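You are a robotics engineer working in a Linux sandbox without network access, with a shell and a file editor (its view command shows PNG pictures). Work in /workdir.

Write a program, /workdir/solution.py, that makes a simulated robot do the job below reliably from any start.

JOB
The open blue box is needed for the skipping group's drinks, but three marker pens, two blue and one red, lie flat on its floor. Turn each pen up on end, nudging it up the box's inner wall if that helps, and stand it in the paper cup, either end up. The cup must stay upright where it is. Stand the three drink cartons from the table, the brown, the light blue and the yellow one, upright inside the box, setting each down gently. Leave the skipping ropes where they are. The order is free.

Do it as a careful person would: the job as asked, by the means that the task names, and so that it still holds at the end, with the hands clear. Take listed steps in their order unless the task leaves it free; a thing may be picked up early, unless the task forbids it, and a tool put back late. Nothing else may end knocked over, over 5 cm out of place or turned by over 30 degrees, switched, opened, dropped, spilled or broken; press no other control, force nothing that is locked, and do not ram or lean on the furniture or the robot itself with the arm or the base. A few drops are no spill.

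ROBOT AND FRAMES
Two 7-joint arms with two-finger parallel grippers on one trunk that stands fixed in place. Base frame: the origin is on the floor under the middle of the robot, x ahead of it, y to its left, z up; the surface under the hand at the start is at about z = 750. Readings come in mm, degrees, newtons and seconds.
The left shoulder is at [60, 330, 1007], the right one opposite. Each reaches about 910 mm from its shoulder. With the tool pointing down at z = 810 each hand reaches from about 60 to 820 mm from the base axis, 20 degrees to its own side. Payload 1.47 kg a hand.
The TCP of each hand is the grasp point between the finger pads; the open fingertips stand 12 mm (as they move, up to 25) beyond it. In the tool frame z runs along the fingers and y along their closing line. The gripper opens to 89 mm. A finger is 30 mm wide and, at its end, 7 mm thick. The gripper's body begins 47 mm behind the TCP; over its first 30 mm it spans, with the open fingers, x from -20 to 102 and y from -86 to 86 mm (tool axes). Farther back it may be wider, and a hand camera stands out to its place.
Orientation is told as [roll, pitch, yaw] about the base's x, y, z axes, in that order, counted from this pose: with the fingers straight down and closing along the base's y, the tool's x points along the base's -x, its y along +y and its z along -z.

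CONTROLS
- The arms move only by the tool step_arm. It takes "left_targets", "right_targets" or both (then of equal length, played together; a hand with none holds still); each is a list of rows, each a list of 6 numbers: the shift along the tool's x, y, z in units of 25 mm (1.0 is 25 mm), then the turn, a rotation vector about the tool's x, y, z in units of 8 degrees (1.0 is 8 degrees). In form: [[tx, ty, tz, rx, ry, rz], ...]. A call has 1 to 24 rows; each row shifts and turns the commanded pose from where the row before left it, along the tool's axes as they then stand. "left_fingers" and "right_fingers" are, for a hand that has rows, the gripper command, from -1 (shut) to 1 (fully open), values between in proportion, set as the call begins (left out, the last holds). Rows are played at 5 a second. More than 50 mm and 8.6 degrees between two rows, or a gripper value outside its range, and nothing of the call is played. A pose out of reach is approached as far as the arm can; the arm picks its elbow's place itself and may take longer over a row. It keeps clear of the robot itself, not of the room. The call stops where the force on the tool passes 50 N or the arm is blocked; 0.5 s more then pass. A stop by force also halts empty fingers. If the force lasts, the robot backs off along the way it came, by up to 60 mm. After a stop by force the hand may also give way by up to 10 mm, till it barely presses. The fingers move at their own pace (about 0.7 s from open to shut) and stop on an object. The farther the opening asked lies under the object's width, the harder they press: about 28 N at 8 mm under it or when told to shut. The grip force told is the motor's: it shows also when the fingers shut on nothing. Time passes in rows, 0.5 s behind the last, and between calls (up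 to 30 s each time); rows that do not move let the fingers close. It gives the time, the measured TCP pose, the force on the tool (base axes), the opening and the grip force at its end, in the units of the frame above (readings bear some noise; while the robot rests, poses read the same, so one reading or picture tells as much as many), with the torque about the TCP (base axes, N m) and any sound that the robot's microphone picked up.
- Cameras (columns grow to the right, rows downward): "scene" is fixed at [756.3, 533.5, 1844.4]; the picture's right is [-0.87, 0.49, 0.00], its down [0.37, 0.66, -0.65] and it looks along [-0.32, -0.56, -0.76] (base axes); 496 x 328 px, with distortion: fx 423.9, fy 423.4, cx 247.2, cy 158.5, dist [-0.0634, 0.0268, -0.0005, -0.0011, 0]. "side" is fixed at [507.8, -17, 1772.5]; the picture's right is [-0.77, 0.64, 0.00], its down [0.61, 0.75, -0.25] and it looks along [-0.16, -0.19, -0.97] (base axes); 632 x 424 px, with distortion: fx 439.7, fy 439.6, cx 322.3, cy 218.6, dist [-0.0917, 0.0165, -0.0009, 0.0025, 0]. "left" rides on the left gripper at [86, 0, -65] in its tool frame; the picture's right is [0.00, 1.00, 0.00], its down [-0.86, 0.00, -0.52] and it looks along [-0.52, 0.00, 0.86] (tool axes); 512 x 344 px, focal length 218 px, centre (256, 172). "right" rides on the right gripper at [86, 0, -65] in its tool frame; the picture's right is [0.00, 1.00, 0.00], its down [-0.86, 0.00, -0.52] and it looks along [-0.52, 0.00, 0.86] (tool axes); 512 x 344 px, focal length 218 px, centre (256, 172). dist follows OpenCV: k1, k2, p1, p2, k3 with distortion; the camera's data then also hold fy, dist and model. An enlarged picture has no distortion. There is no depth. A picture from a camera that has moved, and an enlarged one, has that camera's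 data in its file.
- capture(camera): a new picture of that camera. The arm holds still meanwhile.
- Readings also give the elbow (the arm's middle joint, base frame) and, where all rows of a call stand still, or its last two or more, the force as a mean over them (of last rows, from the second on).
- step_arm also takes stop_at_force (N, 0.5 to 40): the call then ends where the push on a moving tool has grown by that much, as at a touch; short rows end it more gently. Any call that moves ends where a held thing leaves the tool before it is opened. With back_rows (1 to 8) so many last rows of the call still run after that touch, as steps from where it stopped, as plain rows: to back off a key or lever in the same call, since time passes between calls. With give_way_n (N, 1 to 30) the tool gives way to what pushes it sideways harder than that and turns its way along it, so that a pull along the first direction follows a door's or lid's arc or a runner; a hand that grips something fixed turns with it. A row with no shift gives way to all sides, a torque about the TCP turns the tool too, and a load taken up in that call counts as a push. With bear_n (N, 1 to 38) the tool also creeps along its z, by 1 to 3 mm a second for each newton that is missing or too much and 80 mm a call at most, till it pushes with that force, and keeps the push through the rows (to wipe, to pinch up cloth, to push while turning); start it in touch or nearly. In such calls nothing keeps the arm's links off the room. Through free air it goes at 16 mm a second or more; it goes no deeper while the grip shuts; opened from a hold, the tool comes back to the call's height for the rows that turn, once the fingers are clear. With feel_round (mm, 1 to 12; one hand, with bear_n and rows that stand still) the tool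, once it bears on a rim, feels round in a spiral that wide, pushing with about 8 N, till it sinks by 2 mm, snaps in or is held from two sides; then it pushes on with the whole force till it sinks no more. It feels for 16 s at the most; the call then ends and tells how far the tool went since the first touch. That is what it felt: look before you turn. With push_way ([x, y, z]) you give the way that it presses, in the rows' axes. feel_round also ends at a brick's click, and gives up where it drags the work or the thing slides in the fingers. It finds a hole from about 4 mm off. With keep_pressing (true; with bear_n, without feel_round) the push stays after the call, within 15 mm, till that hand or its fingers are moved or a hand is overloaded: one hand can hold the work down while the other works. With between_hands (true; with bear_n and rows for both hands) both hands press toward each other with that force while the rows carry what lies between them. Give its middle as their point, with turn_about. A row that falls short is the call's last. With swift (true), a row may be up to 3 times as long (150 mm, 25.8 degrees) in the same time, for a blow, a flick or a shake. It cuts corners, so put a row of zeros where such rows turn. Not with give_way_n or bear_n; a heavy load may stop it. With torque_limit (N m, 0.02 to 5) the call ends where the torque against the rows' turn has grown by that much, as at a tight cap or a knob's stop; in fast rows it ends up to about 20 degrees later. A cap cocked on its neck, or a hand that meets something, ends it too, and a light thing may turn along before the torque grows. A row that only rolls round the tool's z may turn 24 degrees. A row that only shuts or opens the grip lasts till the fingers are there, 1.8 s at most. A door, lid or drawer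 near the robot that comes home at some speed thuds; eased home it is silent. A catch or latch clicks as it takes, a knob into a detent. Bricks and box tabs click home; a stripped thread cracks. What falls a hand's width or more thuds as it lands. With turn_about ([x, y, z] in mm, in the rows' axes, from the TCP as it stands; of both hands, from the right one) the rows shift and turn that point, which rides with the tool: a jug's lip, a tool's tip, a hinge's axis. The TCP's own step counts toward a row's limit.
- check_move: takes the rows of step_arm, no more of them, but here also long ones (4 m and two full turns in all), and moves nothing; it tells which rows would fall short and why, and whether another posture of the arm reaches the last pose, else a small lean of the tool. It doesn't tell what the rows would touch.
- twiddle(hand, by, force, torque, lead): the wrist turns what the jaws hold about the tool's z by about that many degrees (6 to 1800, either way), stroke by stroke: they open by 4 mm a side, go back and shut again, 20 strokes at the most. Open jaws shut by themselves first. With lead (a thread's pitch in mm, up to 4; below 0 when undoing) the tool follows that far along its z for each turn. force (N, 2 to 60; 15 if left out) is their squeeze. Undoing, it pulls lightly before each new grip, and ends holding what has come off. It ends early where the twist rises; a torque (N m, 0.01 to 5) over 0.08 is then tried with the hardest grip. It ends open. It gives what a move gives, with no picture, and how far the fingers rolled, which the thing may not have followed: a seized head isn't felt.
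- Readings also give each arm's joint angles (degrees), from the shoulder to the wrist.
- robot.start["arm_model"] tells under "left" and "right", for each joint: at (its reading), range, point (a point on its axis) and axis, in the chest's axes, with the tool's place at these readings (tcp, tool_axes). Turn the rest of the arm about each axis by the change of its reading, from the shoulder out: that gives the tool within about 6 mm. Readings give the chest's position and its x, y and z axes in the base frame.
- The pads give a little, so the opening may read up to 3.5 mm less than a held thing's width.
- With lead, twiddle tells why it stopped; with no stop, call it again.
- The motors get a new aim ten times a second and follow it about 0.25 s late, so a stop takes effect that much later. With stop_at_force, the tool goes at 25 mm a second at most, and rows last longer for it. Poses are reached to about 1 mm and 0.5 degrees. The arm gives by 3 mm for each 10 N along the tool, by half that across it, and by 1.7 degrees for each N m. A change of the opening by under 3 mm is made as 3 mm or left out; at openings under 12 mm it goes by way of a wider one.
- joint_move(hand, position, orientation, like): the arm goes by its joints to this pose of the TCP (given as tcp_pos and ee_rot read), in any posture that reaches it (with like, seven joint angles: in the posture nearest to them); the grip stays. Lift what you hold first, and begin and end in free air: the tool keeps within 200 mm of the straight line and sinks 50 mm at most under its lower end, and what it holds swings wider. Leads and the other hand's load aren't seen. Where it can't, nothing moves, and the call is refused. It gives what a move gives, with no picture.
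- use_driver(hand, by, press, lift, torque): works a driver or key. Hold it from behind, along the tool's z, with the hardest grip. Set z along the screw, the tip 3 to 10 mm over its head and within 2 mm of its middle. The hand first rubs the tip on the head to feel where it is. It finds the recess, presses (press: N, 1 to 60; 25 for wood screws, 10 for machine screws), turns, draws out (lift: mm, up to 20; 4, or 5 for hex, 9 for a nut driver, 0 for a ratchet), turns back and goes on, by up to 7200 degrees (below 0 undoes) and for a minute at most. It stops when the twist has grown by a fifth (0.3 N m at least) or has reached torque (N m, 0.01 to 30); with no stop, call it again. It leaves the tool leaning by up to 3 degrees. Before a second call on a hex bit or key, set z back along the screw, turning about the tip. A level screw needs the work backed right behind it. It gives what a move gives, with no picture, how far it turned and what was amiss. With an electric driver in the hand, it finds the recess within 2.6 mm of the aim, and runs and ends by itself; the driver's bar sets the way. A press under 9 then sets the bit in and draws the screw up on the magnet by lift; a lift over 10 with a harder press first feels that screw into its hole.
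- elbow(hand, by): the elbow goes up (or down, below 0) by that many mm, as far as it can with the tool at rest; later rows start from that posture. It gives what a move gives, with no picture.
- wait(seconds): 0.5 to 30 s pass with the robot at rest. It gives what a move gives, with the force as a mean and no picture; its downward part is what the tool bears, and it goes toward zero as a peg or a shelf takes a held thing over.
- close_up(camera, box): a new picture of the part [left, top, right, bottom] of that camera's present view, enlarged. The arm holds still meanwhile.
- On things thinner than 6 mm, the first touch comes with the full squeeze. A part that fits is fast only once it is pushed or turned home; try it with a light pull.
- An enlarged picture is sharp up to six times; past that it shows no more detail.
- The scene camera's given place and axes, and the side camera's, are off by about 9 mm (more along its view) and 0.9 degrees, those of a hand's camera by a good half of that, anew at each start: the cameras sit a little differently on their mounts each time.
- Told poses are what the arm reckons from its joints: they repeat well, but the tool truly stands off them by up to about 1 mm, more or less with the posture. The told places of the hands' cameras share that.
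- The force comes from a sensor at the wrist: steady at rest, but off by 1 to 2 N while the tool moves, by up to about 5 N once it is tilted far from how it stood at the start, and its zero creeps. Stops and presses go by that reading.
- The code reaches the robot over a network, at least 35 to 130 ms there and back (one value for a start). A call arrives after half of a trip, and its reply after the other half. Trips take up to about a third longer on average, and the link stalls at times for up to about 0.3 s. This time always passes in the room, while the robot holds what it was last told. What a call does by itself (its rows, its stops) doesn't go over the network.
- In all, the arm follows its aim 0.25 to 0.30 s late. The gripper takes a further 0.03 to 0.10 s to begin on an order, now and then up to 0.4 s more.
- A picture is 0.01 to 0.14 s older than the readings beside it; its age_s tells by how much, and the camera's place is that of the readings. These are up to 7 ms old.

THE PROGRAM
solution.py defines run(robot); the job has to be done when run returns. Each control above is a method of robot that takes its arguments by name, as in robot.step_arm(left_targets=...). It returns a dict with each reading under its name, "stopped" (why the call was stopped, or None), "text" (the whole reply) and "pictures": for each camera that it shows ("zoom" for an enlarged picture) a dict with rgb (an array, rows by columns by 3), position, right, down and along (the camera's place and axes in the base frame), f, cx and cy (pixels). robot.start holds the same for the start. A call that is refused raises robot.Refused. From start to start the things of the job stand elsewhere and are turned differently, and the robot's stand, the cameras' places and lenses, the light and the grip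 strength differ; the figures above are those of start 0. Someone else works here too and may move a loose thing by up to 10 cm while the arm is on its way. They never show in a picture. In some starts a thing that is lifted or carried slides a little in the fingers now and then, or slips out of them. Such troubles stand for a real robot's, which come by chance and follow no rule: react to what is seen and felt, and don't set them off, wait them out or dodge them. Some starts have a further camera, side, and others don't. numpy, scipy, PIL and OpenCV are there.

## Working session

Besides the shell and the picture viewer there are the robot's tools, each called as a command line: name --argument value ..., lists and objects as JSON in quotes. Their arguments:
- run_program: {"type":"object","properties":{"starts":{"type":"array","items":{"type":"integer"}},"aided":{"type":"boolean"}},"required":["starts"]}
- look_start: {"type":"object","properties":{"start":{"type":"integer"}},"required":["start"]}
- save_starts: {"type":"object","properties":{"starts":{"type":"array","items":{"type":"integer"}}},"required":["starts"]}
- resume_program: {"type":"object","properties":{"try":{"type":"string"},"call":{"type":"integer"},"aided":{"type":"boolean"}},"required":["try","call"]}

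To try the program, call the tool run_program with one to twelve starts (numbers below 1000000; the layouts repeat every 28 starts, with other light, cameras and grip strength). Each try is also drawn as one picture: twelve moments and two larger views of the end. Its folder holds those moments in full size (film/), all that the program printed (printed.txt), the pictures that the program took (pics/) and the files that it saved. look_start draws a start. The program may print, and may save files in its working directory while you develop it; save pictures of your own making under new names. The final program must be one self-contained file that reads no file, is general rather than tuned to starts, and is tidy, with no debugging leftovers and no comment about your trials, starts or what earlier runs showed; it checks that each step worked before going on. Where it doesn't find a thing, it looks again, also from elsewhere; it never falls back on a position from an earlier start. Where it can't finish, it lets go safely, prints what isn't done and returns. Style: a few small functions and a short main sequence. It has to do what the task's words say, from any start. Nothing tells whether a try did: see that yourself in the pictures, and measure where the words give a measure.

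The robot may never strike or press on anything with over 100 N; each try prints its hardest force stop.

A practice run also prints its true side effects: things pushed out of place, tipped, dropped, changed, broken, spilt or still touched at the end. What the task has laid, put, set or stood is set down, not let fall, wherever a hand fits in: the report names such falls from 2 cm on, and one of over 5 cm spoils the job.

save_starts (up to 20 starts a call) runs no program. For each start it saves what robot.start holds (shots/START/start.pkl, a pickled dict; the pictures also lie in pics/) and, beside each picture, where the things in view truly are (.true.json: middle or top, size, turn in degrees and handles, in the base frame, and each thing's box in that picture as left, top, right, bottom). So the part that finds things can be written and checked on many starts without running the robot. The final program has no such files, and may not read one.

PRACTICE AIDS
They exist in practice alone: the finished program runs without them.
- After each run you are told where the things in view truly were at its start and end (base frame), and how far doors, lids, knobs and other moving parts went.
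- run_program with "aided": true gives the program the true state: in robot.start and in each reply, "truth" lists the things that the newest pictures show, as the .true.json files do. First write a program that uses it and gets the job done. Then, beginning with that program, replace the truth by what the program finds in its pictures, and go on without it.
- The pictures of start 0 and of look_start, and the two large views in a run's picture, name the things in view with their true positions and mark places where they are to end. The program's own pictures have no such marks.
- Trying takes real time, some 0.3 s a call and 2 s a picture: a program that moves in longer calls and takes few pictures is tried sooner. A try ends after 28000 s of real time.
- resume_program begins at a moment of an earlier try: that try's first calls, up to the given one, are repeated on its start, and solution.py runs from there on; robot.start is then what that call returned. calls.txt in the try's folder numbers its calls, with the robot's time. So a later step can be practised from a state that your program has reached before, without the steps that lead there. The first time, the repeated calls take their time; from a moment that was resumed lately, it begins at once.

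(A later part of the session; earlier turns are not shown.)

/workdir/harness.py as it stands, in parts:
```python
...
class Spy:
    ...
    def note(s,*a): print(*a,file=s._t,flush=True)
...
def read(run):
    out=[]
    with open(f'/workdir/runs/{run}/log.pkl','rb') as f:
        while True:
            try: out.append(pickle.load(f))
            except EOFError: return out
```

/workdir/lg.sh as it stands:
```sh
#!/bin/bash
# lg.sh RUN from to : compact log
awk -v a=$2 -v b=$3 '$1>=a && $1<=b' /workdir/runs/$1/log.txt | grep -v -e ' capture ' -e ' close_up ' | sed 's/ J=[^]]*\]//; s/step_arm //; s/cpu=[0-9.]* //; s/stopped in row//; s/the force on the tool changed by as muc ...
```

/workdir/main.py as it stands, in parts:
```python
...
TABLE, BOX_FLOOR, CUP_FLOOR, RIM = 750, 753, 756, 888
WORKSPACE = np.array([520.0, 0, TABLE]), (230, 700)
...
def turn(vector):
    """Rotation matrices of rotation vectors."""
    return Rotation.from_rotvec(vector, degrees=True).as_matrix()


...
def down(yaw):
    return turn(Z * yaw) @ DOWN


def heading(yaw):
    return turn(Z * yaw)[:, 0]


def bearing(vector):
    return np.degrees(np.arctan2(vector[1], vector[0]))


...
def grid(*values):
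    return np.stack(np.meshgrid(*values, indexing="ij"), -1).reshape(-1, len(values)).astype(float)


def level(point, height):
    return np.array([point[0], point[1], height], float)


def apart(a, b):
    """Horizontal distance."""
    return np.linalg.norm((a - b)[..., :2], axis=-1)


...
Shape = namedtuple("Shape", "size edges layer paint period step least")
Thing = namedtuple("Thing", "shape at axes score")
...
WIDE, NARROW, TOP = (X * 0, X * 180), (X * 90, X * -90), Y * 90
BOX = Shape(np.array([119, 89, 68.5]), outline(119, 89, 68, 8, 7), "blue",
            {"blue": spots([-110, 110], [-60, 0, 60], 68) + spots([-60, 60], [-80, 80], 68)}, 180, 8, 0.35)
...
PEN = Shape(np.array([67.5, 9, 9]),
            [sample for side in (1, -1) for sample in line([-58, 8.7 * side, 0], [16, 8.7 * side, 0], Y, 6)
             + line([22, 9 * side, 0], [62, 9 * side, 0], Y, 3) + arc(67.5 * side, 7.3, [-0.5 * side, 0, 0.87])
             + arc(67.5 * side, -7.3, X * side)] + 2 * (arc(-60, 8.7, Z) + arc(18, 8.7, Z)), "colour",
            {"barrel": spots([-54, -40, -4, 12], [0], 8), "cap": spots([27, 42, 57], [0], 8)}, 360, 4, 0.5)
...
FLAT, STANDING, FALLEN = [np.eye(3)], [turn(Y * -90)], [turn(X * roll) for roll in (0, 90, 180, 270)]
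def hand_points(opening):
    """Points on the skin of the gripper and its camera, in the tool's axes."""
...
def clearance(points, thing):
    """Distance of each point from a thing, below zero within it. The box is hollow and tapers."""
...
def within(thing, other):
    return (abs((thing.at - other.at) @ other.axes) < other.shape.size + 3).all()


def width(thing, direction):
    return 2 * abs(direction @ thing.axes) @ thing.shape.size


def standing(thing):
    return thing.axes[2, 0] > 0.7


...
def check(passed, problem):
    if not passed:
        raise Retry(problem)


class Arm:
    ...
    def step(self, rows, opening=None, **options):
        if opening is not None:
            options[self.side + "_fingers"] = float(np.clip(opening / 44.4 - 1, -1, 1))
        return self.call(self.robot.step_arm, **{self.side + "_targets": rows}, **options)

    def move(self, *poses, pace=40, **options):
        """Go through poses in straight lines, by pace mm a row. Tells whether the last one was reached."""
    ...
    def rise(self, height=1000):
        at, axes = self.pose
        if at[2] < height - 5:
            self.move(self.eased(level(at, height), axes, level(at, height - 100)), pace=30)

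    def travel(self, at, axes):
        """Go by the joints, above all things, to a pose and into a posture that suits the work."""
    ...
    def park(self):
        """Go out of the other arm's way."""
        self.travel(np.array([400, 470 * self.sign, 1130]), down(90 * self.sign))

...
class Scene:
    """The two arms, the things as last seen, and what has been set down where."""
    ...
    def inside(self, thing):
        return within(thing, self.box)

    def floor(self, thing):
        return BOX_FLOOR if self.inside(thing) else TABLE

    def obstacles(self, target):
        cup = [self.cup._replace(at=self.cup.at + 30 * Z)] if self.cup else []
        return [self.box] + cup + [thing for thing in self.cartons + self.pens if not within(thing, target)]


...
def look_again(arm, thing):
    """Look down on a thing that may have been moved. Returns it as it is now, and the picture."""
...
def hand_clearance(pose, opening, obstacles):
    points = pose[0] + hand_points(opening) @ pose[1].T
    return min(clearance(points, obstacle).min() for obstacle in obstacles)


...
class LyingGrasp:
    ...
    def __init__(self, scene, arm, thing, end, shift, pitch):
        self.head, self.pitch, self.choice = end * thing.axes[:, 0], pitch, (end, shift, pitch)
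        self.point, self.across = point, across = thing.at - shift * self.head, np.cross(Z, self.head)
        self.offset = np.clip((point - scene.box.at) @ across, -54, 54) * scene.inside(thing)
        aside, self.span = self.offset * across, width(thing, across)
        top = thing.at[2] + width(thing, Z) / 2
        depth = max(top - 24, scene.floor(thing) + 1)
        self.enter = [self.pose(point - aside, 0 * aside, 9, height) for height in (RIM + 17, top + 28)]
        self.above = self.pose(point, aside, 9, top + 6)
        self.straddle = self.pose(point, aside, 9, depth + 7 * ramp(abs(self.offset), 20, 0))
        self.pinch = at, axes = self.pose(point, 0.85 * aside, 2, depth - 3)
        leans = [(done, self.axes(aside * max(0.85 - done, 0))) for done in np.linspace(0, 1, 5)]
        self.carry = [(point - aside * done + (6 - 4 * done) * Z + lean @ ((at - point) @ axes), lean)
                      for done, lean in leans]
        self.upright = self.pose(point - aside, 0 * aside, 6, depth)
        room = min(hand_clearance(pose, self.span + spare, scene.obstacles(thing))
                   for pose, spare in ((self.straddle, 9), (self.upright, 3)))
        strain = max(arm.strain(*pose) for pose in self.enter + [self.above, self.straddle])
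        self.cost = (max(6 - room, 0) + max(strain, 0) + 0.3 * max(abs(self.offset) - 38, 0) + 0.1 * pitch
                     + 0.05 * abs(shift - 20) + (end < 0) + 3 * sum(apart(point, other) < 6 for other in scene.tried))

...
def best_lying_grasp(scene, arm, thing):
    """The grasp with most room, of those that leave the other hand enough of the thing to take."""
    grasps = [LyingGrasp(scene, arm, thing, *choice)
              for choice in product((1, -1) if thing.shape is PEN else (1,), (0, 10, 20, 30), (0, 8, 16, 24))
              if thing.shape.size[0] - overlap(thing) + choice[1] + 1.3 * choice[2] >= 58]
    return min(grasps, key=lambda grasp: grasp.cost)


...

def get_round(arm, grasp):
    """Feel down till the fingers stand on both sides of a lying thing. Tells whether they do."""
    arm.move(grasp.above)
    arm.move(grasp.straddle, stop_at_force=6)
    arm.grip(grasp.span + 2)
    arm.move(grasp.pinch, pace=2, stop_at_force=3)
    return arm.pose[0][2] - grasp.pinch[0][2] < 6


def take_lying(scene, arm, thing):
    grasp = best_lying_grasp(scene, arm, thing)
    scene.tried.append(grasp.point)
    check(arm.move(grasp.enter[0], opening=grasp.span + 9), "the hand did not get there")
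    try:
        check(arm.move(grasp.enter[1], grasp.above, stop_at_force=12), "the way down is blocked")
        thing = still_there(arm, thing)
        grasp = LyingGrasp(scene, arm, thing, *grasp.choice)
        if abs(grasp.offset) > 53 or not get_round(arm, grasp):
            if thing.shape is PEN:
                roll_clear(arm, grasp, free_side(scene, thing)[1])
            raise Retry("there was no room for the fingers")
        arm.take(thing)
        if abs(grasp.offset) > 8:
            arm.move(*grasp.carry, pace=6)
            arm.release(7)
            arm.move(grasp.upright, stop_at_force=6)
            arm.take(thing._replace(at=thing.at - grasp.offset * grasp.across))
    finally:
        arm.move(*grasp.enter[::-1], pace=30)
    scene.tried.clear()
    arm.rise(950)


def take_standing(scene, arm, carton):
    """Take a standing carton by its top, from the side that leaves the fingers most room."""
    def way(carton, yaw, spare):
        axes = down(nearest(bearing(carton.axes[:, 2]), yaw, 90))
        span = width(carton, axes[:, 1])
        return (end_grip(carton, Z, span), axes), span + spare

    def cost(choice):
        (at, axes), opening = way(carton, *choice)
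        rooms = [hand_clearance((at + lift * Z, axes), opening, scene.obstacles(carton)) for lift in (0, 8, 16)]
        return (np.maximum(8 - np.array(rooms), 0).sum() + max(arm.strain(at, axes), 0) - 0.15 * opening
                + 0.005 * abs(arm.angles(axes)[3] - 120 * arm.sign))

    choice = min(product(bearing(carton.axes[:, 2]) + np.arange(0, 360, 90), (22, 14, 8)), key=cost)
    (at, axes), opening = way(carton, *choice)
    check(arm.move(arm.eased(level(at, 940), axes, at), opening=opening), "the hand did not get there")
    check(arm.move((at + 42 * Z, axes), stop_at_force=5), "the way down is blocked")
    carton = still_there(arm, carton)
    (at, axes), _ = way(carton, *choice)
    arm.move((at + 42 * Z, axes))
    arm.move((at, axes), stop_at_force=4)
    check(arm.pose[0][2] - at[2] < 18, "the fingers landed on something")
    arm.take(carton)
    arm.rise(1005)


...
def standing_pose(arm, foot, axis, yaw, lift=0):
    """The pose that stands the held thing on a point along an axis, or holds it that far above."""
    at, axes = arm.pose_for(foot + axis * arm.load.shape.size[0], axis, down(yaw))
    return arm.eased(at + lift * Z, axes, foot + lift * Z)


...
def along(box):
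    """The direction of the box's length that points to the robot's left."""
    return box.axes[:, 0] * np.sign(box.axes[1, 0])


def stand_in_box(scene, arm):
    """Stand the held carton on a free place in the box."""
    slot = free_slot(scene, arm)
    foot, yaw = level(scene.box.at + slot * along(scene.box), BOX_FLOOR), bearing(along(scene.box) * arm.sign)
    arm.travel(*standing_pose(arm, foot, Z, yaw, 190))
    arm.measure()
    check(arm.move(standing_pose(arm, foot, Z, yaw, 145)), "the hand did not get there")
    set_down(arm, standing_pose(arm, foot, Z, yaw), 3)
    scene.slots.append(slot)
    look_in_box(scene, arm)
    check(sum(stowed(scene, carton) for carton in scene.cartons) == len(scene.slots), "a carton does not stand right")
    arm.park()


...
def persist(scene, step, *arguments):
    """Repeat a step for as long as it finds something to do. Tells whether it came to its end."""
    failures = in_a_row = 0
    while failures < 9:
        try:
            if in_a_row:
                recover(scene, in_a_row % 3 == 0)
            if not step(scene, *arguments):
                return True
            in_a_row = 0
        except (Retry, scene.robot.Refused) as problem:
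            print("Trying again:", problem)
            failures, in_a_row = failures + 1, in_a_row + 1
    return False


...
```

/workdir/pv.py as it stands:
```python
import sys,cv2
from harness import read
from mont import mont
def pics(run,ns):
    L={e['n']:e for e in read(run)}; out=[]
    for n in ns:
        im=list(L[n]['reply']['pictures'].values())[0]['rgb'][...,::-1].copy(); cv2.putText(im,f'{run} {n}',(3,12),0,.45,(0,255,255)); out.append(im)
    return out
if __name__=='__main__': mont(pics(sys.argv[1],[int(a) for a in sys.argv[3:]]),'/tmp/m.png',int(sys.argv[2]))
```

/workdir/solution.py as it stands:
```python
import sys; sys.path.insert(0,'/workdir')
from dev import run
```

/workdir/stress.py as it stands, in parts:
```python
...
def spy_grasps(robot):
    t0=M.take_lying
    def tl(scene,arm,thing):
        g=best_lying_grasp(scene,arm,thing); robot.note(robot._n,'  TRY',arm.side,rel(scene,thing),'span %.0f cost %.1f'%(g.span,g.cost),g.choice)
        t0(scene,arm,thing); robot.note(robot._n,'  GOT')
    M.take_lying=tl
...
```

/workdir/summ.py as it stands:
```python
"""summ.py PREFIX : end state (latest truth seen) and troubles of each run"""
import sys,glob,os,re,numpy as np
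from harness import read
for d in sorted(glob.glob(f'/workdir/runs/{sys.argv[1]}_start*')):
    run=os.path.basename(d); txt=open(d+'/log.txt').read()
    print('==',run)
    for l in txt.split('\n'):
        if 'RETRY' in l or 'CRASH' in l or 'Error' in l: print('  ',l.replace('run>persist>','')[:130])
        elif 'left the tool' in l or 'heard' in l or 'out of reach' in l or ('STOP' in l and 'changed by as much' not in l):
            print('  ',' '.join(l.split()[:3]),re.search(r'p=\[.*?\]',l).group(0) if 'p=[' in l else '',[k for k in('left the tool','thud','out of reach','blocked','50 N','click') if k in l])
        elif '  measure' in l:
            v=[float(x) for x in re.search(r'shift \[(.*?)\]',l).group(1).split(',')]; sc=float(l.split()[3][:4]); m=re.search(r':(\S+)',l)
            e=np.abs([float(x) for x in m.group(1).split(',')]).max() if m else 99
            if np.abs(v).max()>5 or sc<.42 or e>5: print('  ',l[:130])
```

```bash
cd /workdir
python summ.py 028; bash lg.sh 028_start127 170 506 150 | grep -v -e "survey>" -e "park>" -e "find storage" -e "find paper" -e "release>grip" | head -120
```

```text
== 028_start125
== 028_start126
== 028_start127
   184 step_arm rise>move>call p=[566.2, 406.1, 959.8] ['left the tool']
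   184   RETRY it slipped out move_next>fetch_carton>take_standing>rise>move><genexpr>>step>call
   220 step_arm rise>move>call p=[561.4, 402.2, 954.2] ['left the tool']
   220   RETRY it slipped out move_next>fetch_carton>take_standing>rise>move><genexpr>>step>call
   275 step_arm rise>move>call p=[533.9, -380.6, 979.6] ['left the tool']
   275   RETRY it slipped out move_next>fetch_carton>take_standing>rise>move><genexpr>>step>call
   332 joint_move stand_in_box>travel>call p=[547.6, 183.8, 1076.0] ['left the tool', 'thud']
   332   RETRY it slipped out move_next>stand_in_box>travel>call
   369 step_arm take_lying>move>call p=[588.1, 213.1, 930.5] ['left the tool']
   369   RETRY it slipped out move_next>fetch_carton>take_lying>move><genexpr>>step>call
   400   RETRY the way down is blocked move_next>fetch_carton>take_lying>check
   432   RETRY the way down is blocked move_next>fetch_carton>take_lying>check
   464   RETRY the way down is blocked move_next>fetch_carton>take_lying>check
   496   RETRY the way down is blocked move_next>fetch_carton>take_lying>check
== 028_start128
   143   RETRY it has been moved move_next>fetch_pen>take_lying>still_there>check
   217 step_arm rise>move>call p=[467.4, 265.3, 947.3] ['left the tool']
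   217   RETRY it slipped out move_next>fetch_carton>take_standing>rise>move><genexpr>>step>call
== 028_start129
== 028_start130
   218   RETRY it has been moved move_next>fetch_carton>take_standing>still_there>check
== 028_start131
   106   RETRY it has been moved move_next>fetch_pen>take_lying>still_there>check
   150   measure left 0.64:-0.5,-0.0,5.1 shift [0.7, 0.1, -0.7] at [34.3, 1.0, 13.9] dir [1.0, 0.01, -0.02]
   160   measure right 0.67:-0.2,1.8,-1.3 shift [-5.1, -0.3, 4.1] at [-5.6, -0.3, 75.6] dir [0.01, -0.0, -1.0]
   253 joint_move stand_in_box>travel>call p=[440.0, 66.9, 1072.6] ['left the tool', 'thud']
   253   RETRY it slipped out move_next>stand_in_box>travel>call
   303   measure right 0.38:-0.9,0.4,-0.7 shift [-1.2, -0.8, 2.0] at [-3.4, -0.8, 47.3] dir [0.05, -0.01, -1.0]
== 028_start132
   206   measure left 0.59:-2.0,1.6,0.2 shift [1.1, 1.5, 6.1] at [1.5, 1.5, 50.8] dir [0.03, 0.01, -1.0]
== 028_start133
   225   measure left 0.50:-0.1,1.4,-0.8 shift [0.3, 0.6, 11.2] at [1.5, 0.6, 55.8] dir [0.01, 0.0, -1.0]
== 028_start134
== 028_start135
== 028_start136
   106   RETRY it has been moved move_next>fetch_pen>take_lying>still_there>check
   255 step_arm rise>move>call p=[572.8, -584.1, 961.7] ['left the tool']
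   255   RETRY it slipped out move_next>fetch_carton>take_standing>rise>move><genexpr>>step>call
   291 step_arm rise>move>call p=[562.8, -590.1, 947.2] ['left the tool']
   291   RETRY it slipped out move_next>fetch_carton>take_standing>rise>move><genexpr>>step>call
   330   measure right 0.64:-0.5,-1.1,-0.1 shift [1.4, -1.0, 5.9] at [1.8, -1.0, 50.0] dir [0.02, -0.0, -1.0]
170 set_down>move>call t=268.7 r p=[580.2, -206.6, 892.7] r=[6.8, -4.6, -90.4] F=[0.1, -0.3, 1.1] w=19.3 g=28.6 STOP: 4 (right hand): touch
172 set_down>move>call t=271.6 r p=[575.5, -206.0, 1031.3] r=[6.9, -4.7, -90.3] F=[0.3, -1.2, 0.7] w=32.8 g=0.0
173 look>move>call t=273.2 r p=[607.1, -258.2, 1050.3] r=[-0.1, 30.9, -89.9] F=[0.1, 0.2, 0.8] w=88.7 g=0.0
174   find cap look_in_cup 1 0.92@[594, -255, 885] 0.89@[576, -200, 885] 0.83@[638, -200, 885]
176 look>move>call t=277.7 l p=[567.4, 447.0, 1049.7] r=[0.0, 31.1, 89.9] F=[-0.4, 1.0, 0.2] w=88.7 g=0.1
177   find carton refit 1 0.75:-0.9,-0.2,0.5 0.66:-0.4,1.2,0.5 0.49@[510, 457, 802]!
178 take_standing>move>call t=281.2 l p=[567.0, 406.5, 940.8] r=[-0.1, 0.0, 161.2] F=[0.4, 0.1, 0.4] w=72.0 g=0.0
179 take_standing>move>call t=283.9 l p=[567.2, 405.8, 888.3] r=[0.0, 0.0, 161.1] F=[0.2, -0.1, 0.1] w=72.0 g=0.0
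180   find carton refit 1 0.64:-3.8,-0.1,0.5 0.62:-1.3,-0.1,0.5 0.34@[529, 448, 802]!
181 take_standing>move>call t=285.3 l p=[567.2, 405.8, 888.7] r=[-0.1, 0.0, 159.4] F=[0.2, 0.0, 0.5] w=72.0 g=0.0
182 take_standing>move>call t=287.6 l p=[565.5, 405.1, 845.7] r=[-0.1, 0.0, 158.9] F=[-0.1, 0.2, 0.3] w=72.0 g=0.0
183 take>grip>call t=289.4 l p=[565.8, 405.0, 846.5] r=[-0.2, 0.0, 158.9] F=[0.0, -0.2, 0.1] w=50.0 g=28.0
184 rise>move>call t=290.8 l p=[566.2, 406.1, 959.8] r=[0.1, 0.2, 158.9] F=[0.1, 0.0, 0.0] w=0.0 g=20.4 STOP: 5 (left hand): the held thing left the t
184   RETRY it slipped out run>persist>move_next>fetch_carton>take_standing>rise>move><genexpr>>step>call
186 rise>move>call t=292.9 l p=[565.9, 405.5, 1000.4] r=[0.1, 0.2, 158.9] F=[0.0, 0.3, 0.1] w=14.0 g=0.1
211   find carton take_stock 10 0.71:0.2,-1.7,0.5 0.70:1.2,1.1,0.5 0.67:1.3,0.8,0.5
212 look>move>call t=336.8 l p=[563.6, 443.9, 1049.5] r=[0.1, 30.7, 89.9] F=[-0.3, 1.0, 0.0] w=88.7 g=0.0
213   find carton refit 1 0.74:-0.4,-0.2,0.5 0.65:-0.7,0.7,0.5 0.49@[509, 456, 802]!
214 take_standing>move>call t=341.1 l p=[561.7, 404.3, 940.0] r=[0.3, 0.2, 159.1] F=[0.0, 0.1, 0.1] w=71.6 g=0.0
215 take_standing>move>call t=343.8 l p=[561.5, 403.0, 889.0] r=[-0.1, 0.1, 159.0] F=[0.0, 0.3, 0.4] w=71.6 g=0.1
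216   find carton refit 1 0.64:-1.1,0.3,0.5 0.64:-3.9,0.4,0.5 0.37@[526, 447, 802]!
217 take_standing>move>call t=345.2 l p=[560.3, 403.7, 888.9] r=[-0.2, 0.1, 158.0] F=[-0.1, 0.0, 0.3] w=71.6 g=0.2
218 take_standing>move>call t=347.6 l p=[561.0, 402.6, 845.9] r=[-0.1, -0.1, 158.1] F=[-0.1, 0.2, 0.1] w=71.6 g=0.0
219 take>grip>call t=349.4 l p=[560.8, 403.0, 845.8] r=[0.4, -0.1, 158.1] F=[-0.2, 0.1, 0.4] w=50.0 g=27.3
220 rise>move>call t=350.8 l p=[561.4, 402.2, 954.2] r=[0.0, -0.3, 158.1] F=[0.0, 0.1, 0.3] w=0.0 g=19.9 STOP: 5 (left hand): the held thing left the 
220   RETRY it slipped out run>persist>move_next>fetch_carton>take_standing>rise>move><genexpr>>step>call
222 rise>move>call t=352.9 l p=[561.2, 401.4, 999.8] r=[0.0, -0.3, 158.1] F=[0.0, 0.2, 0.4] w=14.0 g=0.1
247   find carton take_stock 10 0.72:-0.1,-1.3,0.5 0.72:-0.4,1.4,0.5 0.63:0.3,0.3,0.5
248 look>move>call t=392.3 l p=[555.0, 440.9, 1049.3] r=[0.0, 31.0, 90.0] F=[-0.3, 1.0, 0.2] w=88.7 g=0.1
249   find carton refit 1 0.74:-0.7,-0.1,0.5 0.66:-0.6,1.3,0.5 0.48@[509, 457, 802]!
250 take_standing>move>call t=395.6 l p=[555.5, 402.0, 940.9] r=[0.1, 0.1, 157.6] F=[-0.1, 0.0, 0.6] w=72.0 g=0.1
251 take_standing>move>call t=399.1 l p=[557.2, 400.5, 888.8] r=[0.2, 0.1, 157.4] F=[-0.2, 0.1, 0.3] w=72.0 g=0.0
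252   find carton refit 1 0.64:-1.2,0.5,0.5 0.55:-4.4,0.3,0.5 0.32@[535, 432, 802]!
253 take_standing>move>call t=400.5 l p=[555.1, 401.4, 888.9] r=[-0.4, 0.0, 155.2] F=[-0.2, -0.2, 0.5] w=72.0 g=0.0
254 take_standing>move>call t=402.8 l p=[556.0, 401.7, 846.1] r=[0.2, -0.1, 155.3] F=[-0.2, -0.1, 0.3] w=72.0 g=0.1
255 take>grip>call t=404.6 l p=[555.9, 401.7, 846.2] r=[0.1, -0.1, 155.7] F=[-0.1, -0.1, 0.4] w=50.0 g=27.7
256 rise>move>call t=406.5 l p=[556.6, 402.1, 1004.6] r=[0.2, -0.1, 155.7] F=[0.0, 0.2, -1.6] w=50.0 g=27.5
257 rise>move>call t=407.5 l p=[557.2, 402.1, 1040.7] r=[0.1, -0.1, 155.7] F=[-0.1, -0.4, -1.8] w=50.0 g=27.7
258 travel>move>call t=410.6 l p=[524.6, 85.6, 1039.5] r=[0.1, 0.1, 76.0] F=[-0.4, -0.1, -1.6] w=50.0 g=27.3
259   measure left 0.60:-0.9,1.9,-1.0 shift [0.1, 1.5, 4.9] at [0.0, 1.5, 48.5] dir [-0.0, 0.01, -1.0]
260 stand_in_box>move>call t=412.0 l p=[527.2, 86.0, 998.7] r=[1.2, -0.3, 76.2] F=[-0.2, -0.1, -1.7] w=50.0 g=27.8
261 set_down>move>call t=418.8 l p=[526.9, 85.9, 853.5] r=[0.8, -0.2, 76.1] F=[0.0, -0.1, -1.5] w=50.0 g=27.0 STOP: 4 (left hand): touch
263 set_down>move>call t=421.7 l p=[527.0, 85.9, 998.3] r=[0.8, -0.1, 76.1] F=[0.3, 0.0, 0.1] w=64.4 g=0.0
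264 look>move>call t=423.3 l p=[511.1, 69.0, 1050.2] r=[0.1, 30.7, 90.2] F=[-0.4, 0.6, -0.5] w=88.7 g=0.0
265   find carton look_in_box 1 0.89:-1.3,0.8,0.5
267 look>move>call t=427.9 r p=[534.3, -421.8, 1050.0] r=[-0.2, 31.1, -90.3] F=[-0.6, -0.7, 0.2] w=88.7 g=0.1
268   find carton refit 1 0.74:-0.7,-1.1,0.5 0.37@[657, -297, 802]! 0.34@[608, -260, 802]!
269 take_standing>move>call t=431.6 r p=[534.8, -381.3, 939.9] r=[0.1, 0.1, -173.3] F=[0.0, -0.7, 0.6] w=71.6 g=0.1
270 take_standing>move>call t=434.3 r p=[534.3, -381.0, 889.0] r=[0.1, 0.1, -173.2] F=[-0.2, -0.5, 0.6] w=71.6 g=0.1
271   find carton refit 1 0.58:-1.1,-1.0,0.5
272 take_standing>move>call t=435.7 r p=[534.1, -381.0, 889.0] r=[0.1, 0.2, -171.7] F=[-0.4, -0.7, 0.7] w=71.6 g=0.1
273 take_standing>move>call t=438.0 r p=[533.3, -380.3, 845.8] r=[-0.2, -0.2, -171.2] F=[-0.3, -0.6, 0.4] w=71.6 g=0.2
274 take>grip>call t=439.6 r p=[533.5, -380.3, 846.1] r=[-0.2, -0.2, -171.2] F=[0.1, -0.5, 0.5] w=50.0 g=27.4
275 rise>move>call t=441.1 r p=[533.9, -380.6, 979.6] r=[-0.2, -0.2, -171.2] F=[-0.4, -0.4, 0.4] w=0.0 g=10.1 STOP: 6 (right hand): the held thing lef
275   RETRY it slipped out run>persist>move_next>fetch_carton>take_standing>rise>move><genexpr>>step>call
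279 rise>move>call t=444.7 r p=[533.2, -381.1, 999.5] r=[-0.3, -0.4, -171.2] F=[-0.4, -0.6, 0.0] w=14.0 g=0.1
302   find carton take_stock 10 0.86:0.0,0.9,-2.5 0.73:-0.9,-1.2,0.5 0.70:0.2,0.5,0.5
303 look>move>call t=486.8 r p=[532.7, -424.6, 1050.2] r=[0.0, 30.9, -89.9] F=[-0.1, -0.7, 0.5] w=88.7 g=0.1
304   find carton refit 1 0.74:-1.0,-0.9,0.5 0.36@[650, -297, 802]! 0.35@[591, -259, 802]!
305 take_standing>move>call t=490.6 r p=[533.0, -382.3, 939.9] r=[-0.1, 0.2, -172.6] F=[-0.5, -0.3, 0.4] w=71.6 g=0.0
306 take_standing>move>call t=493.2 r p=[532.8, -383.0, 888.6] r=[0.2, -0.2, -172.5] F=[0.0, -0.6, 0.4] w=71.6 g=0.0
307   find carton refit 1 0.58:-1.1,-1.1,0.5 0.33@[562, -385, 802]!
308 take_standing>move>call t=494.6 r p=[532.7, -383.4, 888.9] r=[-0.2, 0.1, -171.0] F=[-0.4, -0.5, 0.5] w=71.6 g=0.0
309 take_standing>move>call t=497.0 r p=[533.0, -383.2, 846.4] r=[-0.2, 0.0, -170.9] F=[-0.4, -0.2, 0.8] w=71.6 g=0.1
310 take>grip>call t=498.9 r p=[533.1, -382.5, 846.6] r=[0.2, -0.2, -171.0] F=[-0.5, -0.5, 0.5] w=50.0 g=27.4
311 rise>move>call t=500.7 r p=[532.5, -383.3, 1005.5] r=[0.2, -0.2, -171.0] F=[-0.4, -0.6, -1.5] w=50.0 g=27.8
312 rise>move>call t=501.7 r p=[532.2, -383.6, 1039.7] r=[0.1, -0.1, -171.1] F=[-0.7, -0.9, -1.7] w=50.0 g=28.3
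313 travel>move>call t=505.0 r p=[496.8, -26.8, 1039.7] r=[-0.3, 0.3, -104.2] F=[-0.4, -0.6, -1.4] w=50.0 g=28.3
314   measure right 0.62:-1.0,-0.6,-0.8 shift [-0.2, -0.6, 4.6] at [-0.2, -0.6, 48.5] dir [-0.02, -0.01, -1.0]
315 stand_in_box>move>call t=507.3 r p=[496.6, -24.5, 998.8] r=[-0.3, -1.5, -104.2] F=[-0.3, -0.6, -1.5] w=50.0 g=27.8
316 set_down>move>call t=514.1 r p=[497.1, -24.8, 854.2] r=[-0.8, -1.3, -104.2] F=[-0.2, -0.9, -1.6] w=50.0 g=27.6 STOP: 4 (right hand): touch
318 set_down>move>call t=516.9 r p=[496.1, -25.3, 998.3] r=[-0.6, -1.1, -104.7] F=[-0.3, -0.9, 0.3] w=64.4 g=0.0
319 look>move>call t=518.8 r p=[509.9, -9.6, 1050.3] r=[0.2, 30.9, -89.9] F=[0.0, 0.0, 0.2] w=88.7 g=0.0
320   find carton look_in_box 1 0.95:-1.0,-0.6,0.5 0.91:-0.4,-1.2,0.5
322 look>move>call t=523.8 l p=[492.3, 508.9, 1049.7] r=[-0.1, 31.0, 89.8] F=[-0.3, 1.1, 0.3] w=88.7 g=0.2
323   find carton refit 1 0.70:0.1,1.3,0.5
324 take_standing>move>call t=526.8 l p=[491.8, 469.4, 940.4] r=[0.0, -0.1, 145.6] F=[0.1, 0.3, 0.4] w=72.0 g=0.2
325 take_standing>move>call t=529.6 l p=[492.4, 469.8, 888.9] r=[0.0, -0.1, 145.4] F=[-0.2, 0.0, 0.5] w=72.0 g=0.0
326   find carton refit 1 0.73:-1.6,0.2,0.5
327 take_standing>move>call t=531.1 l p=[490.2, 467.6, 888.2] r=[-0.1, 0.0, 145.0] F=[0.2, 0.0, 0.3] w=72.0 g=0.0
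328 take_standing>move>call t=533.4 l p=[491.2, 468.3, 846.7] r=[-0.1, 0.4, 144.4] F=[0.0, 0.3, 0.5] w=72.0 g=0.1
329 take>grip>call t=535.2 l p=[491.0, 467.9, 846.9] r=[0.0, 0.4, 144.4] F=[0.1, 0.4, 0.4] w=50.0 g=27.9
330 rise>move>call t=537.0 l p=[490.9, 468.2, 1004.8] r=[0.1, 0.2, 144.5] F=[0.1, 0.2, -1.6] w=50.0 g=27.9
331 rise>move>call t=538.0 l p=[491.6, 467.8, 1039.9] r=[0.0, 0.2, 144.4] F=[-0.1, 0.0, -1.6] w=50.0 g=28.2
332 joint_move stand_in_box>travel>call t=539.8 l p=[547.6, 183.8, 1076.0] r=[0.1, 0.5, 99.6] F=[-0.2, -0.3, 0.2] w=0.0 g=20.6 STOP:stopped (left hand
332   RETRY it slipped out run>persist>move_next>stand_in_box>travel>call
358   find carton take_stock 10 0.91:1.1,-0.6,-2.5 0.84:0.7,1.0,-2.5
358   find carton take_stock 10 0.91:1.1,-0.6,-2.5 0.84:0.7,1.0,-2.5 0.71:2.9,2.4,-3.0
359 look>move>call t=602.3 l p=[640.0, 269.4, 1048.5] r=[0.2, 31.0, 90.4] F=[-0.2, 0.6, 0.2] w=88.4 g=0.1
360   find carton refit 1 0.67:-0.4,0.1,-3.0 0.55@[679, 269, 775]! 0.55@[714, 205, 775]!
361 take_lying>move>call t=606.5 l p=[588.3, 212.6, 930.2] r=[-0.1, 7.9, -166.8] F=[-0.1, 0.3, 0.2] w=43.9 g=0.2
362 take_lying>move>call t=611.9 l p=[602.3, 214.2, 831.6] r=[-0.1, 8.0, -166.3] F=[0.0, 0.1, 0.3] w=43.9 g=0.1
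363   find carton refit 1 0.64:-0.7,-0.8,-3.0 0.43@[691, 198, 775]! 0.39@[658, 206, 775]!
364 get_round>move>call t=613.3 l p=[601.3, 214.4, 832.3] r=[-0.1, 8.0, -167.5] F=[0.1, 0.1, 0.2] w=43.9 g=0.2
365 get_round>move>call t=614.9 l p=[604.4, 216.0, 807.9] r=[0.1, 8.2, -167.9] F=[0.1, 0.0, 0.2] w=43.9 g=0.0
366 get_round>grip>call t=615.9 l p=[604.5, 216.1, 807.9] r=[0.2, 8.2, -167.9] F=[0.0, -0.1, 0.3] w=36.7 g=0.0
367 get_round>move>call t=617.5 l p=[605.1, 216.8, 798.7] r=[-0.2, 7.9, -168.0] F=[0.0, 0.0, 0.2] w=36.7 g=0.0
368 take>grip>call t=618.5 l p=[605.1, 216.9, 798.9] r=[-0.2, 7.9, -168.0] F=[0.0, 0.0, 0.5] w=36.0 g=28.1
369 take_lying>move>call t=620.2 l p=[588.1, 213.1, 930.5] r=[0.2, 8.2, -167.9] F=[0.2, 0.2, 0.5] w=0.0 g=22.1 STOP: 5 (left hand): the held thing lef
369   RETRY it slipped out run>persist>move_next>fetch_carton>take_lying>move><genexpr>>step>call
371 rise>move>call t=622.5 l p=[587.8, 213.2, 1000.4] r=[0.2, 8.1, -167.9] F=[-0.1, 0.2, -0.1] w=14.0 g=0.0
396   find carton take_stock 10 0.92:0.5,-0.1,-2.5 0.84:0.5,0.8,-2.5
396   find carton take_stock 10 0.92:0.5,-0.1,-2.5 0.84:0.5,0.8,-2.5 0.67:1.1,2.0,0.0
397 look>move>call t=685.1 l p=[573.9, 251.0, 1050.0] r=[0.5, 31.1, 90.1] F=[-0.6, 0.6, -0.3] w=88.4 g=0.1
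398   find carton refit 1 0.69:0.7,1.5,0.0 0.46@[593, 103, 775]! 0.45@[519, 85, 775]!
399 take_lying>move>call t=690.4 l p=[527.0, 190.5, 929.8] r=[0.1, 8.3, -159.8] F=[-0.1, 0.2, 0.3] w=43.9 g=0.1
400 take_lying>move>call t=694.6 l p=[537.2, 196.5, 854.4] r=[0.4, 8.2, -159.6] F=[-0.3, 0.4, 0.1] w=43.9 g=0.1 STOP: 3 (left hand): touch
400   RETRY the way down is blocked run>persist>move_next>fetch_carton>take_lying>check
401 take_lying>move>call t=696.0 l p=[525.6, 190.3, 930.7] r=[-0.4, 7.7, -160.2] F=[-0.3, -0.1, 0.3] w=43.9 g=0.1
403 rise>move>call t=698.3 l p=[525.2, 190.9, 1000.7] r=[-0.4, 7.7, -160.2] F=[-0.1, -0.1, 0.1] w=58.0 g=0.0
428   find carton take_stock 10 0.93:-0.0,-0.7,-2.5 0.86:-0.1,-0.2,-2.5
428   find carton take_stock 10 0.93:-0.0,-0.7,-2.5 0.86:-0.1,-0.2,-2.5 0.67:0.4,2.3,0.0
429 look>move>call t=760.9 l p=[572.0, 250.7, 1050.1] r=[0.0, 31.0, 89.9] F=[-0.6, 1.0, 0.0] w=88.7 g=0.0
430   find carton refit 1 0.61:0.8,0.8,0.0 0.48@[591, 100, 775]! 0.42@[455, 131, 775]!
431 take_lying>move>call t=765.5 l p=[514.5, 186.3, 931.3] r=[0.0, 16.0, -159.0] F=[-0.3, 0.1, 0.1] w=43.6 g=0.0
432 take_lying>move>call t=769.7 l p=[536.5, 194.8, 858.0] r=[0.9, 16.0, -159.0] F=[-0.3, 0.1, 0.1] w=43.6 g=0.0 STOP: 3 (left hand): touch
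432   RETRY the way down is blocked run>persist>move_next>fetch_carton>take_lying>check
433 take_lying>move>call t=771.1 l p=[514.2, 185.1, 932.9] r=[-0.1, 16.1, -159.4] F=[-0.3, 0.1, 0.3] w=43.6 g=0.0
435 rise>move>call t=773.4 l p=[514.5, 185.9, 1000.5] r=[-0.1, 16.1, -159.3] F=[-0.2, 0.2, 0.3] w=57.6 g=0.0
460   find carton take_stock 10 0.91:0.4,-1.0,-2.5 0.84:0.3,-0.6,-2.5
```

```bash
cd /workdir && python - <<'E'
from harness import read
L={e['n']:e for e in read('028_start127')}
for t in L[398]['reply']['truth']:
    if any(k in t['name'] for k in('clip','carton','storage','milk')): print(t)
E
python pv.py 028_start127 2 360 398; cat exp.py | head -40; cat stress.py | sed -n '/def carton_drops/,$p'
```

```text
{'name': 'cocoa milk carton', 'centre': [526.0, 85.0, 805.0], 'size': [50.0, 36.0, 105.0], 'yaw': -14.0, 'tilt': 0, 'foot_top_z': [753.0, 858.0]}
{'name': 'blue storage box', 'top': [510.0, 30.0, 753.0], 'size': [188.0, 128.0], 'yaw': -104.0}
{'name': 'plain milk carton', 'centre': [574.0, 208.0, 775.0], 'size': [50.0, 36.0, 105.0], 'yaw': 19.0, 'tilt': 90, 'foot_top_z': [750.0, 800.0]}
{'name': 'banana milk carton', 'centre': [496.0, -25.0, 805.0], 'size': [50.0, 36.0, 105.0], 'yaw': 165.0, 'tilt': 0, 'foot_top_z': [753.0, 858.0]}
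{'name': 'left box clip', 'centre': [539.0, 145.0, 857.0], 'handles': [[538.0, 141.0, 849.0]], 'moves': 'turns', 'axis': [-0.97, 0.24, 0.0], 'pivot': [540.0, 150.0, 871.0], 'now': 185.9, 'shut_open': [0.0, 186.0]}
{'name': 'blue storage box', 'centre': [510.0, 30.0, 819.0], 'size': [238.0, 178.0, 138.0], 'yaw': -104.0, 'tilt': 0, 'foot_top_z': [750.0, 888.0]}
{'name': 'right box clip', 'centre': [481.0, -86.0, 857.0], 'handles': [[482.0, -81.0, 849.0]], 'moves': 'turns', 'axis': [0.97, -0.24, 0.0], 'pivot': [480.0, -90.0, 871.0], 'now': 185.9, 'shut_open': [0.0, 186.0]}
import numpy as np, main as M
from main import *
def truth(scene,arm,where=None):
    arm.rise(); 
    if scene.box is not None: arm.picture(level(scene.box.at,1150))
    r=scene.robot.capture(camera=arm.side); T=r['truth']
    b=[t for t in T if t['name']=='blue storage box' and 'centre' in t][0]
    scene.box=Thing(BOX,level(b['centre'],819.5),turn(Z*b['yaw']),1)
    scene.pens=[Thing(PEN,level(t['centre'],762),turn(Z*t['yaw']),t.get('tilt')) for t in T if 'marker' in t['name'] and t['centre'][2]<790]
    a=along(scene.box); c=np.cross(a,Z); scene.pens.sort(key=lambda p:(p.at-scene.box.at)@c)
    print('box',scene.box.at[:2].round(),' '.join(f"[u={(p.at-scene.box.at)@a:.0f} v={(p.at-scene.box.at)@c:.0f} yaw={nearest(bearing(p.axes[:,0])-bearing(-a),0,180):.0f} roll={p.score}]" for p in scene.pens))
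    return c
def begin(robot):
    st=dict(robot.start); st.setdefault('chest position',[0,0,1007])
    r=robot.wait(seconds=0.5); st.update(r)
    class R:
        start=st
        def __getattr__(s,k): return getattr(robot,k)
    scene=Scene(R()); arm=scene.arms[0]; return scene,arm,truth(scene,arm)
def roll(scene,arm,pen,way,off,length,bear):
    g=best_lying_grasp(scene,arm,pen)
    def pose(d,h=774):
        p=g.point+way*d; return g.pose(p,way*np.clip((p-scene.box.at)@way,-50,50),-g.span,h)
    arm.move(g.enter[0],opening=0); arm.move(g.enter[1],pose(-off),stop_at_force=12)
    arm.step([[0]*6]*8,bear_n=bear); at,ax=arm.pose; d=(at-pose(-off)[0])@ax[:,2]; f0=arm.readings['left_force']
    ps=[pose(x) for x in np.linspace(-off,length-off,4)[1:]]
    arm.move(*[(p+a[:,2]*d,a) for p,a in ps],pace=2,bear_n=bear); at,ax=arm.pose
    print('  roll',off,length,bear,'sank %.1f then %.1f'%(d,(at-ps[-1][0])@ax[:,2]),f0,arm.readings['left_force'])
    arm.move((at-15*ax[:,2],ax)); arm.move(*g.enter[::-1]); truth(scene,arm)
def roll2(scene,arm,pen,way,off,length,drop,lean=1.0,bear=3):
    g=best_lying_grasp(scene,arm,pen)
    def pose(d,h=774):
        p=g.point+way*d; return g.pose(p,lean*way*np.clip((p-scene.box.at)@way,-55,55),-g.span,h)
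    arm.move(g.enter[0],opening=0); arm.move(g.enter[1],pose(-off),stop_at_force=12)
    arm.step([[0]*6]*8,bear_n=bear); at,ax=arm.pose; d=(at-pose(-off)[0])@ax[:,2]; fs=[arm.readings['left_force']]
    for x in np.linspace(0,1,4)[1:]:
        p,a=pose(-off+x*length,774-drop*x); arm.move((p+a[:,2]*d,a),pace=2); fs.append(arm.readings['left_force'])
    r=scene.robot.capture(camera='left'); at,ax=arm.pose
    print('  roll2',off,length,drop,lean,'sank %.1f'%d,[(f[0],f[2]) for f in fs],[(t['centre'][0],t['tilt']) for t in r['truth'] if 'marker' in t['name'] and t['centre'][2]<790])
    arm.move((at-15*ax[:,2],ax)); arm.move(*g.enter[::-1]); truth(scene,arm)
def carton_drops(robot):
    """pens first (really), then each carton is let go once over the box / on its rim"""
    spy_grasps(robot); scene=Scene(robot); persist(scene,prepare); persist(scene,move_next,fetch_pen,stand_in_cup)
    robot.note(robot._n,'  DROP pens done')
    drop_series(scene)
def drop_series(scene,seed=None,which=(0,1,2)):
    robot=scene.robot; rng=np.random.default_rng(seed or int(scene.box.at[0])); todo=set(which)
    def stand(scene,arm):
        k=len(scene.slots)
        if k in todo:
            todo.discard(k); a=along(scene.box); c=np.cross(a,Z); slot=free_slot(scene,arm)
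            foot=level(scene.box.at+(slot+arm.sign*rng.uniform(0,45))*a+c*rng.uniform(-25,25),BOX_FLOOR)
            at,ax=standing_pose(arm,foot,turn(rng.normal(0,4,3))@Z,bearing(a*arm.sign)+rng.uniform(-30,30),165)
            arm.travel(at,ax); robot.note(robot._n,'  DROP carton',k,np.round((foot-scene.box.at)@np.c_[a,c])); arm.release(); robot.wait(seconds=2)
            raise Retry('test drop')
        stand_in_box(scene,arm)
    robot.note(robot._n,'  DROP result',persist(scene,move_next,fetch_carton,stand))
```

View /tmp/m.png

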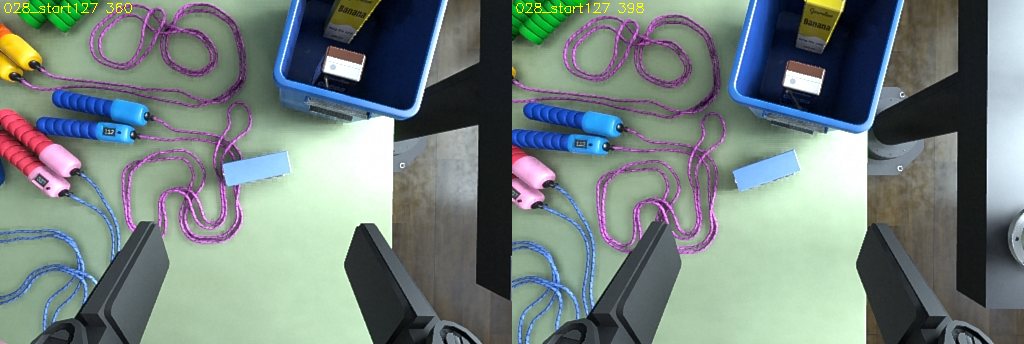

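```bash
cd /workdir && python - <<'E'
s=open('main.py').read()
def rep(a,b):
    global s
    assert s.count(a)==1,(s.count(a),a)
    s=s.replace(a,b)
rep("BOX = Shape(np.array([119, 89, 68.5])","BOX = Shape(np.array([128, 89, 68.5])")
rep("""        return within(thing, self.box)
""","""        return (abs((thing.at - self.box.at) @ self.box.axes)[:2] < [100, 70]).all()
""")
rep("""        top = thing.at[2] + width(thing, Z) / 2
        depth = max(top - 24, scene.floor(thing) + 1)
        self.enter = [self.pose(point - aside, 0 * aside, 9, height) for height in (RIM + 17, top + 28)]
""","""        self.height = width(thing, Z)
        top = thing.at[2] + self.height / 2
        depth = max(top - 24, scene.floor(thing) + 1)
        self.enter = [self.pose(point - aside, 0 * aside, 9, height) for height in (RIM + 17, RIM - 40, top + 28)]
""")
rep("""        room = min(hand_clearance(pose, self.span + spare, scene.obstacles(thing))
                   for pose, spare in ((self.straddle, 9), (self.upright, 3)))
""","""        self.room = min(hand_clearance(pose, self.span + spare, scene.obstacles(thing))
                        for pose, spare in ((self.enter[1], 9), (self.straddle, 9), (self.upright, 3)))
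""")
rep("self.cost = (max(6 - room, 0)","self.cost = (max(6 - self.room, 0)")
rep("arm.move(grasp.enter[1], grasp.above, stop_at_force=12)","arm.move(grasp.enter[2], grasp.above, stop_at_force=12)")
rep("arm.move(*grasp.enter[::-1], pace=30)","arm.move(grasp.enter[2], grasp.enter[0], pace=30)")
rep("grasp.pinch[0][2] < 6","grasp.pinch[0][2] < grasp.height / 3")
rep('''def get_round(arm, grasp):''','''def roomier_place(scene, arm, thing):
    """The place, its own or one that it can be slid to, at which a lying thing is best taken."""
    skin = grid([-1, -0.5, 0, 0.5, 1], [-1, 1], [-1, 1]) * thing.shape.size @ thing.axes.T

    def cost(at):
        swept = np.linspace(thing.at, at, 4)[1:, None] + skin
        jam = max([0] + [-clearance(swept, obstacle).min() for obstacle in scene.obstacles(thing)])
        return (best_lying_grasp(scene, arm, thing._replace(at=at)).cost + jam
                + 0.04 * apart(at, thing.at) + 0.03 * apart(at, WORKSPACE[0]))

    middle, steps = scene.box.at if scene.inside(thing) else thing.at, np.arange(-80, 81, 20)
    places = level(middle, thing.at[2]) + grid(steps, steps, [0]) @ scene.box.axes.T
    return min([thing.at, *places], key=cost)


def slide(scene, arm, thing, goal):
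    """Press the shut fingers on a lying thing, leaning clear of its neighbours, and slide it to a place."""
    shift, top = goal - thing.at, thing.at + width(thing, Z) / 2 * Z

    def pose(along, yaw, lean, towards):
        axes = turn(lean * heading(towards)) @ down(yaw)
        points = hand_points(0) @ axes.T
        return top + along * thing.axes[:, 0] - points[points[:, 2] < points[:, 2].min() + 1].mean(0), axes

    def cost(choice):
        at, axes = pose(*choice)
        way = at + np.array([0 * shift, shift])[:, None] - np.linspace(0, 130, 4)[:, None] * axes[:, 2]
        room = hand_clearance((way[..., None, :], axes), 0, scene.obstacles(thing))
        strain = max(arm.strain(point, axes) for point in way[:, -1])
        return max(10 - room, 0) + max(strain, 0) + 0.1 * choice[2] + 0.05 * abs(choice[0])

    bearings = bearing(along(scene.box)) + np.arange(0, 360, 45)
    at, axes = pose(*min(product((0, -25, 25), bearings, (0, 12, 24, 34), bearings), key=cost))
    back, press = -130 * axes[:, 2], {"bear_n": 6, "push_way": (-Z @ axes).tolist()}
    check(arm.move((at + back, axes), opening=0), "the hand did not get there")
    try:
        arm.move((at - 10 * Z, axes), stop_at_force=3)
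        check(abs(arm.pose[0][2] - at[2]) < 8, "the fingers did not land on it")
        arm.step([[0] * 6] * 5, **press)
        arm.move((arm.pose[0] + shift, axes), pace=6, **press)
    finally:
        arm.move((arm.pose[0] + back, axes), pace=30)
    arm.rise()


def get_round(arm, grasp):''')
rep('''def take_lying(scene, arm, thing):
    grasp = best_lying_grasp(scene, arm, thing)
''','''def take_lying(scene, arm, thing):
    """Take a lying thing crosswise. Where it lies too close to something, move it clear first."""
    if best_lying_grasp(scene, arm, thing).room < 4 and not (thing.shape is PEN and scene.inside(thing)):
        goal = roomier_place(scene, arm, thing)
        if apart(goal, thing.at) > 4:
            slide(scene, arm, thing, goal)
            thing, _ = look_again(arm, thing._replace(at=goal))
    grasp = best_lying_grasp(scene, arm, thing)
''')
rep('''    arm.travel(*standing_pose(arm, foot, Z, yaw, 190))
''','''    if not arm.move(standing_pose(arm, foot, Z, yaw, 165), pace=30):
        arm.park()
        arm.travel(*standing_pose(arm, foot, Z, yaw, 190))
''')
rep("    arm.rise(1005)\n","    arm.rise(1015)\n")
rep("while failures < 9:","while failures < 20 and in_a_row < 9:")
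open('main.py','w').write(s)
E
cat > t_choice.py <<'E'
import numpy as np,main as M,main_v6 as O,time
class R: start={'chest position':[0,0,1007]}
for bx in ((493,-223,-78),(470,222,-90),(446,117,-142),(391,0,-63),(520,-77,-90)):
    out=[]
    for mod in (O,M):
        sc=mod.Scene(R); ax=mod.turn(mod.Z*bx[2]); sc.box=mod.Thing(mod.BOX,np.array([bx[0],bx[1],818.5]),ax,1); r=[]
        for u,v,yaw in ((0,0,0),(0,35,0),(0,-35,0),(20,45,180),(-22,-50,180),(22,10,0),(-22,0,0),(0,0,30)):
            p=mod.Thing(mod.PEN,mod.level(sc.box.at+ax@[u,v,0],762),ax@mod.turn(mod.Z*yaw),1)
            g=mod.best_lying_grasp(sc,sc.arms[0],p); r.append((g.choice,round(g.cost,1)))
        out.append(r)
    print(bx,[(a,b) for a,b in zip(*out) if a!=b])
sc=M.Scene(R); ax=M.turn(M.Z*-104); sc.box=M.Thing(M.BOX,np.array([510,30,818.5]),ax,1)
c=M.Thing(M.CARTON,np.array([574,208,775.]),M.turn(M.Z*19)@M.FALLEN[1],1)
t=time.time(); g=M.best_lying_grasp(sc,sc.arms[0],c); print(g.choice,g.room,g.cost); print(M.roomier_place(sc,sc.arms[0],c)-c.at,time.time()-t)
E
python t_choice.py | sed 's/np.float64//g'
```

```text
(493, -223, -78) []
(470, 222, -90) []
(446, 117, -142) []
(391, 0, -63) []
(520, -77, -90) []
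(1, 30, 8) -10.582550136191003 17.882550136191004
[ 9.67687582 38.81182905  0.        ] 1.8294858932495117
```

```bash
cd /workdir && sed -n '1,/def pens_in_box/p' stress.py | head -40; cat >> stress.py <<'E'
def resumed(robot):
    st=dict(robot.start); st.setdefault('chest position',[0,0,1007]); st.update(robot.wait(seconds=0.5))
    class R:
        start=st
        def __getattr__(s,k): return getattr(robot,k)
    spy_grasps(robot); scene=Scene(R()); persist(scene,prepare)
    scene.slots=[s for s in (-58,0,58) if any(standing(c) and apart(c.at,scene.box.at+s*along(scene.box))<8 for c in scene.cartons)]
    return scene
def resume_cartons(robot):
    scene=resumed(robot); robot.note(robot._n,'  DROP result',persist(scene,move_next,fetch_carton,stand_in_box))
E
cat > solution.py <<'E'
import sys; sys.path.insert(0,'/workdir')
import dev,stress
def run(robot): dev.run(robot,stress.resume_cartons)
E
grep -n "^39[6-9] \|^371 " runs/028_start127/calls.txt | cut -c1-100
```

```text
"""dev only: drop things on purpose and see whether the normal steps get them back"""
import numpy as np, main as M
from main import *
B0=[]
def rel(scene,t):
    B0.append(scene.box.at); d=t.at-scene.box.at; a=along(scene.box); c=np.cross(a,Z)
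    return f"u={d@a:.0f} v={d@c:.0f} z={t.at[2]:.0f} yaw={nearest(bearing(t.axes[:,0])-bearing(-a),0):.0f} sc={t.score:.2f} box{apart(B0[0],B0[-1]):.0f}"
def spy_grasps(robot):
    t0=M.take_lying
    def tl(scene,arm,thing):
        g=best_lying_grasp(scene,arm,thing); robot.note(robot._n,'  TRY',arm.side,rel(scene,thing),'span %.0f cost %.1f'%(g.span,g.cost),g.choice)
        t0(scene,arm,thing); robot.note(robot._n,'  GOT')
    M.take_lying=tl
def get(scene,fetch,tries=5):
    for k in range(tries):
        try: return fetch(scene)
        except Retry:
            for a in scene.arms:
                if a.opening<10: a.release()
                a.rise()
def pens_in_box(robot,plan=(4,4,9),seed=None):
371:371 622.5 s step_arm
396:396 652.1 s joint_move
397:397 685.1 s step_arm
398:398 685.2 s capture
399:399 690.4 s step_arm
```

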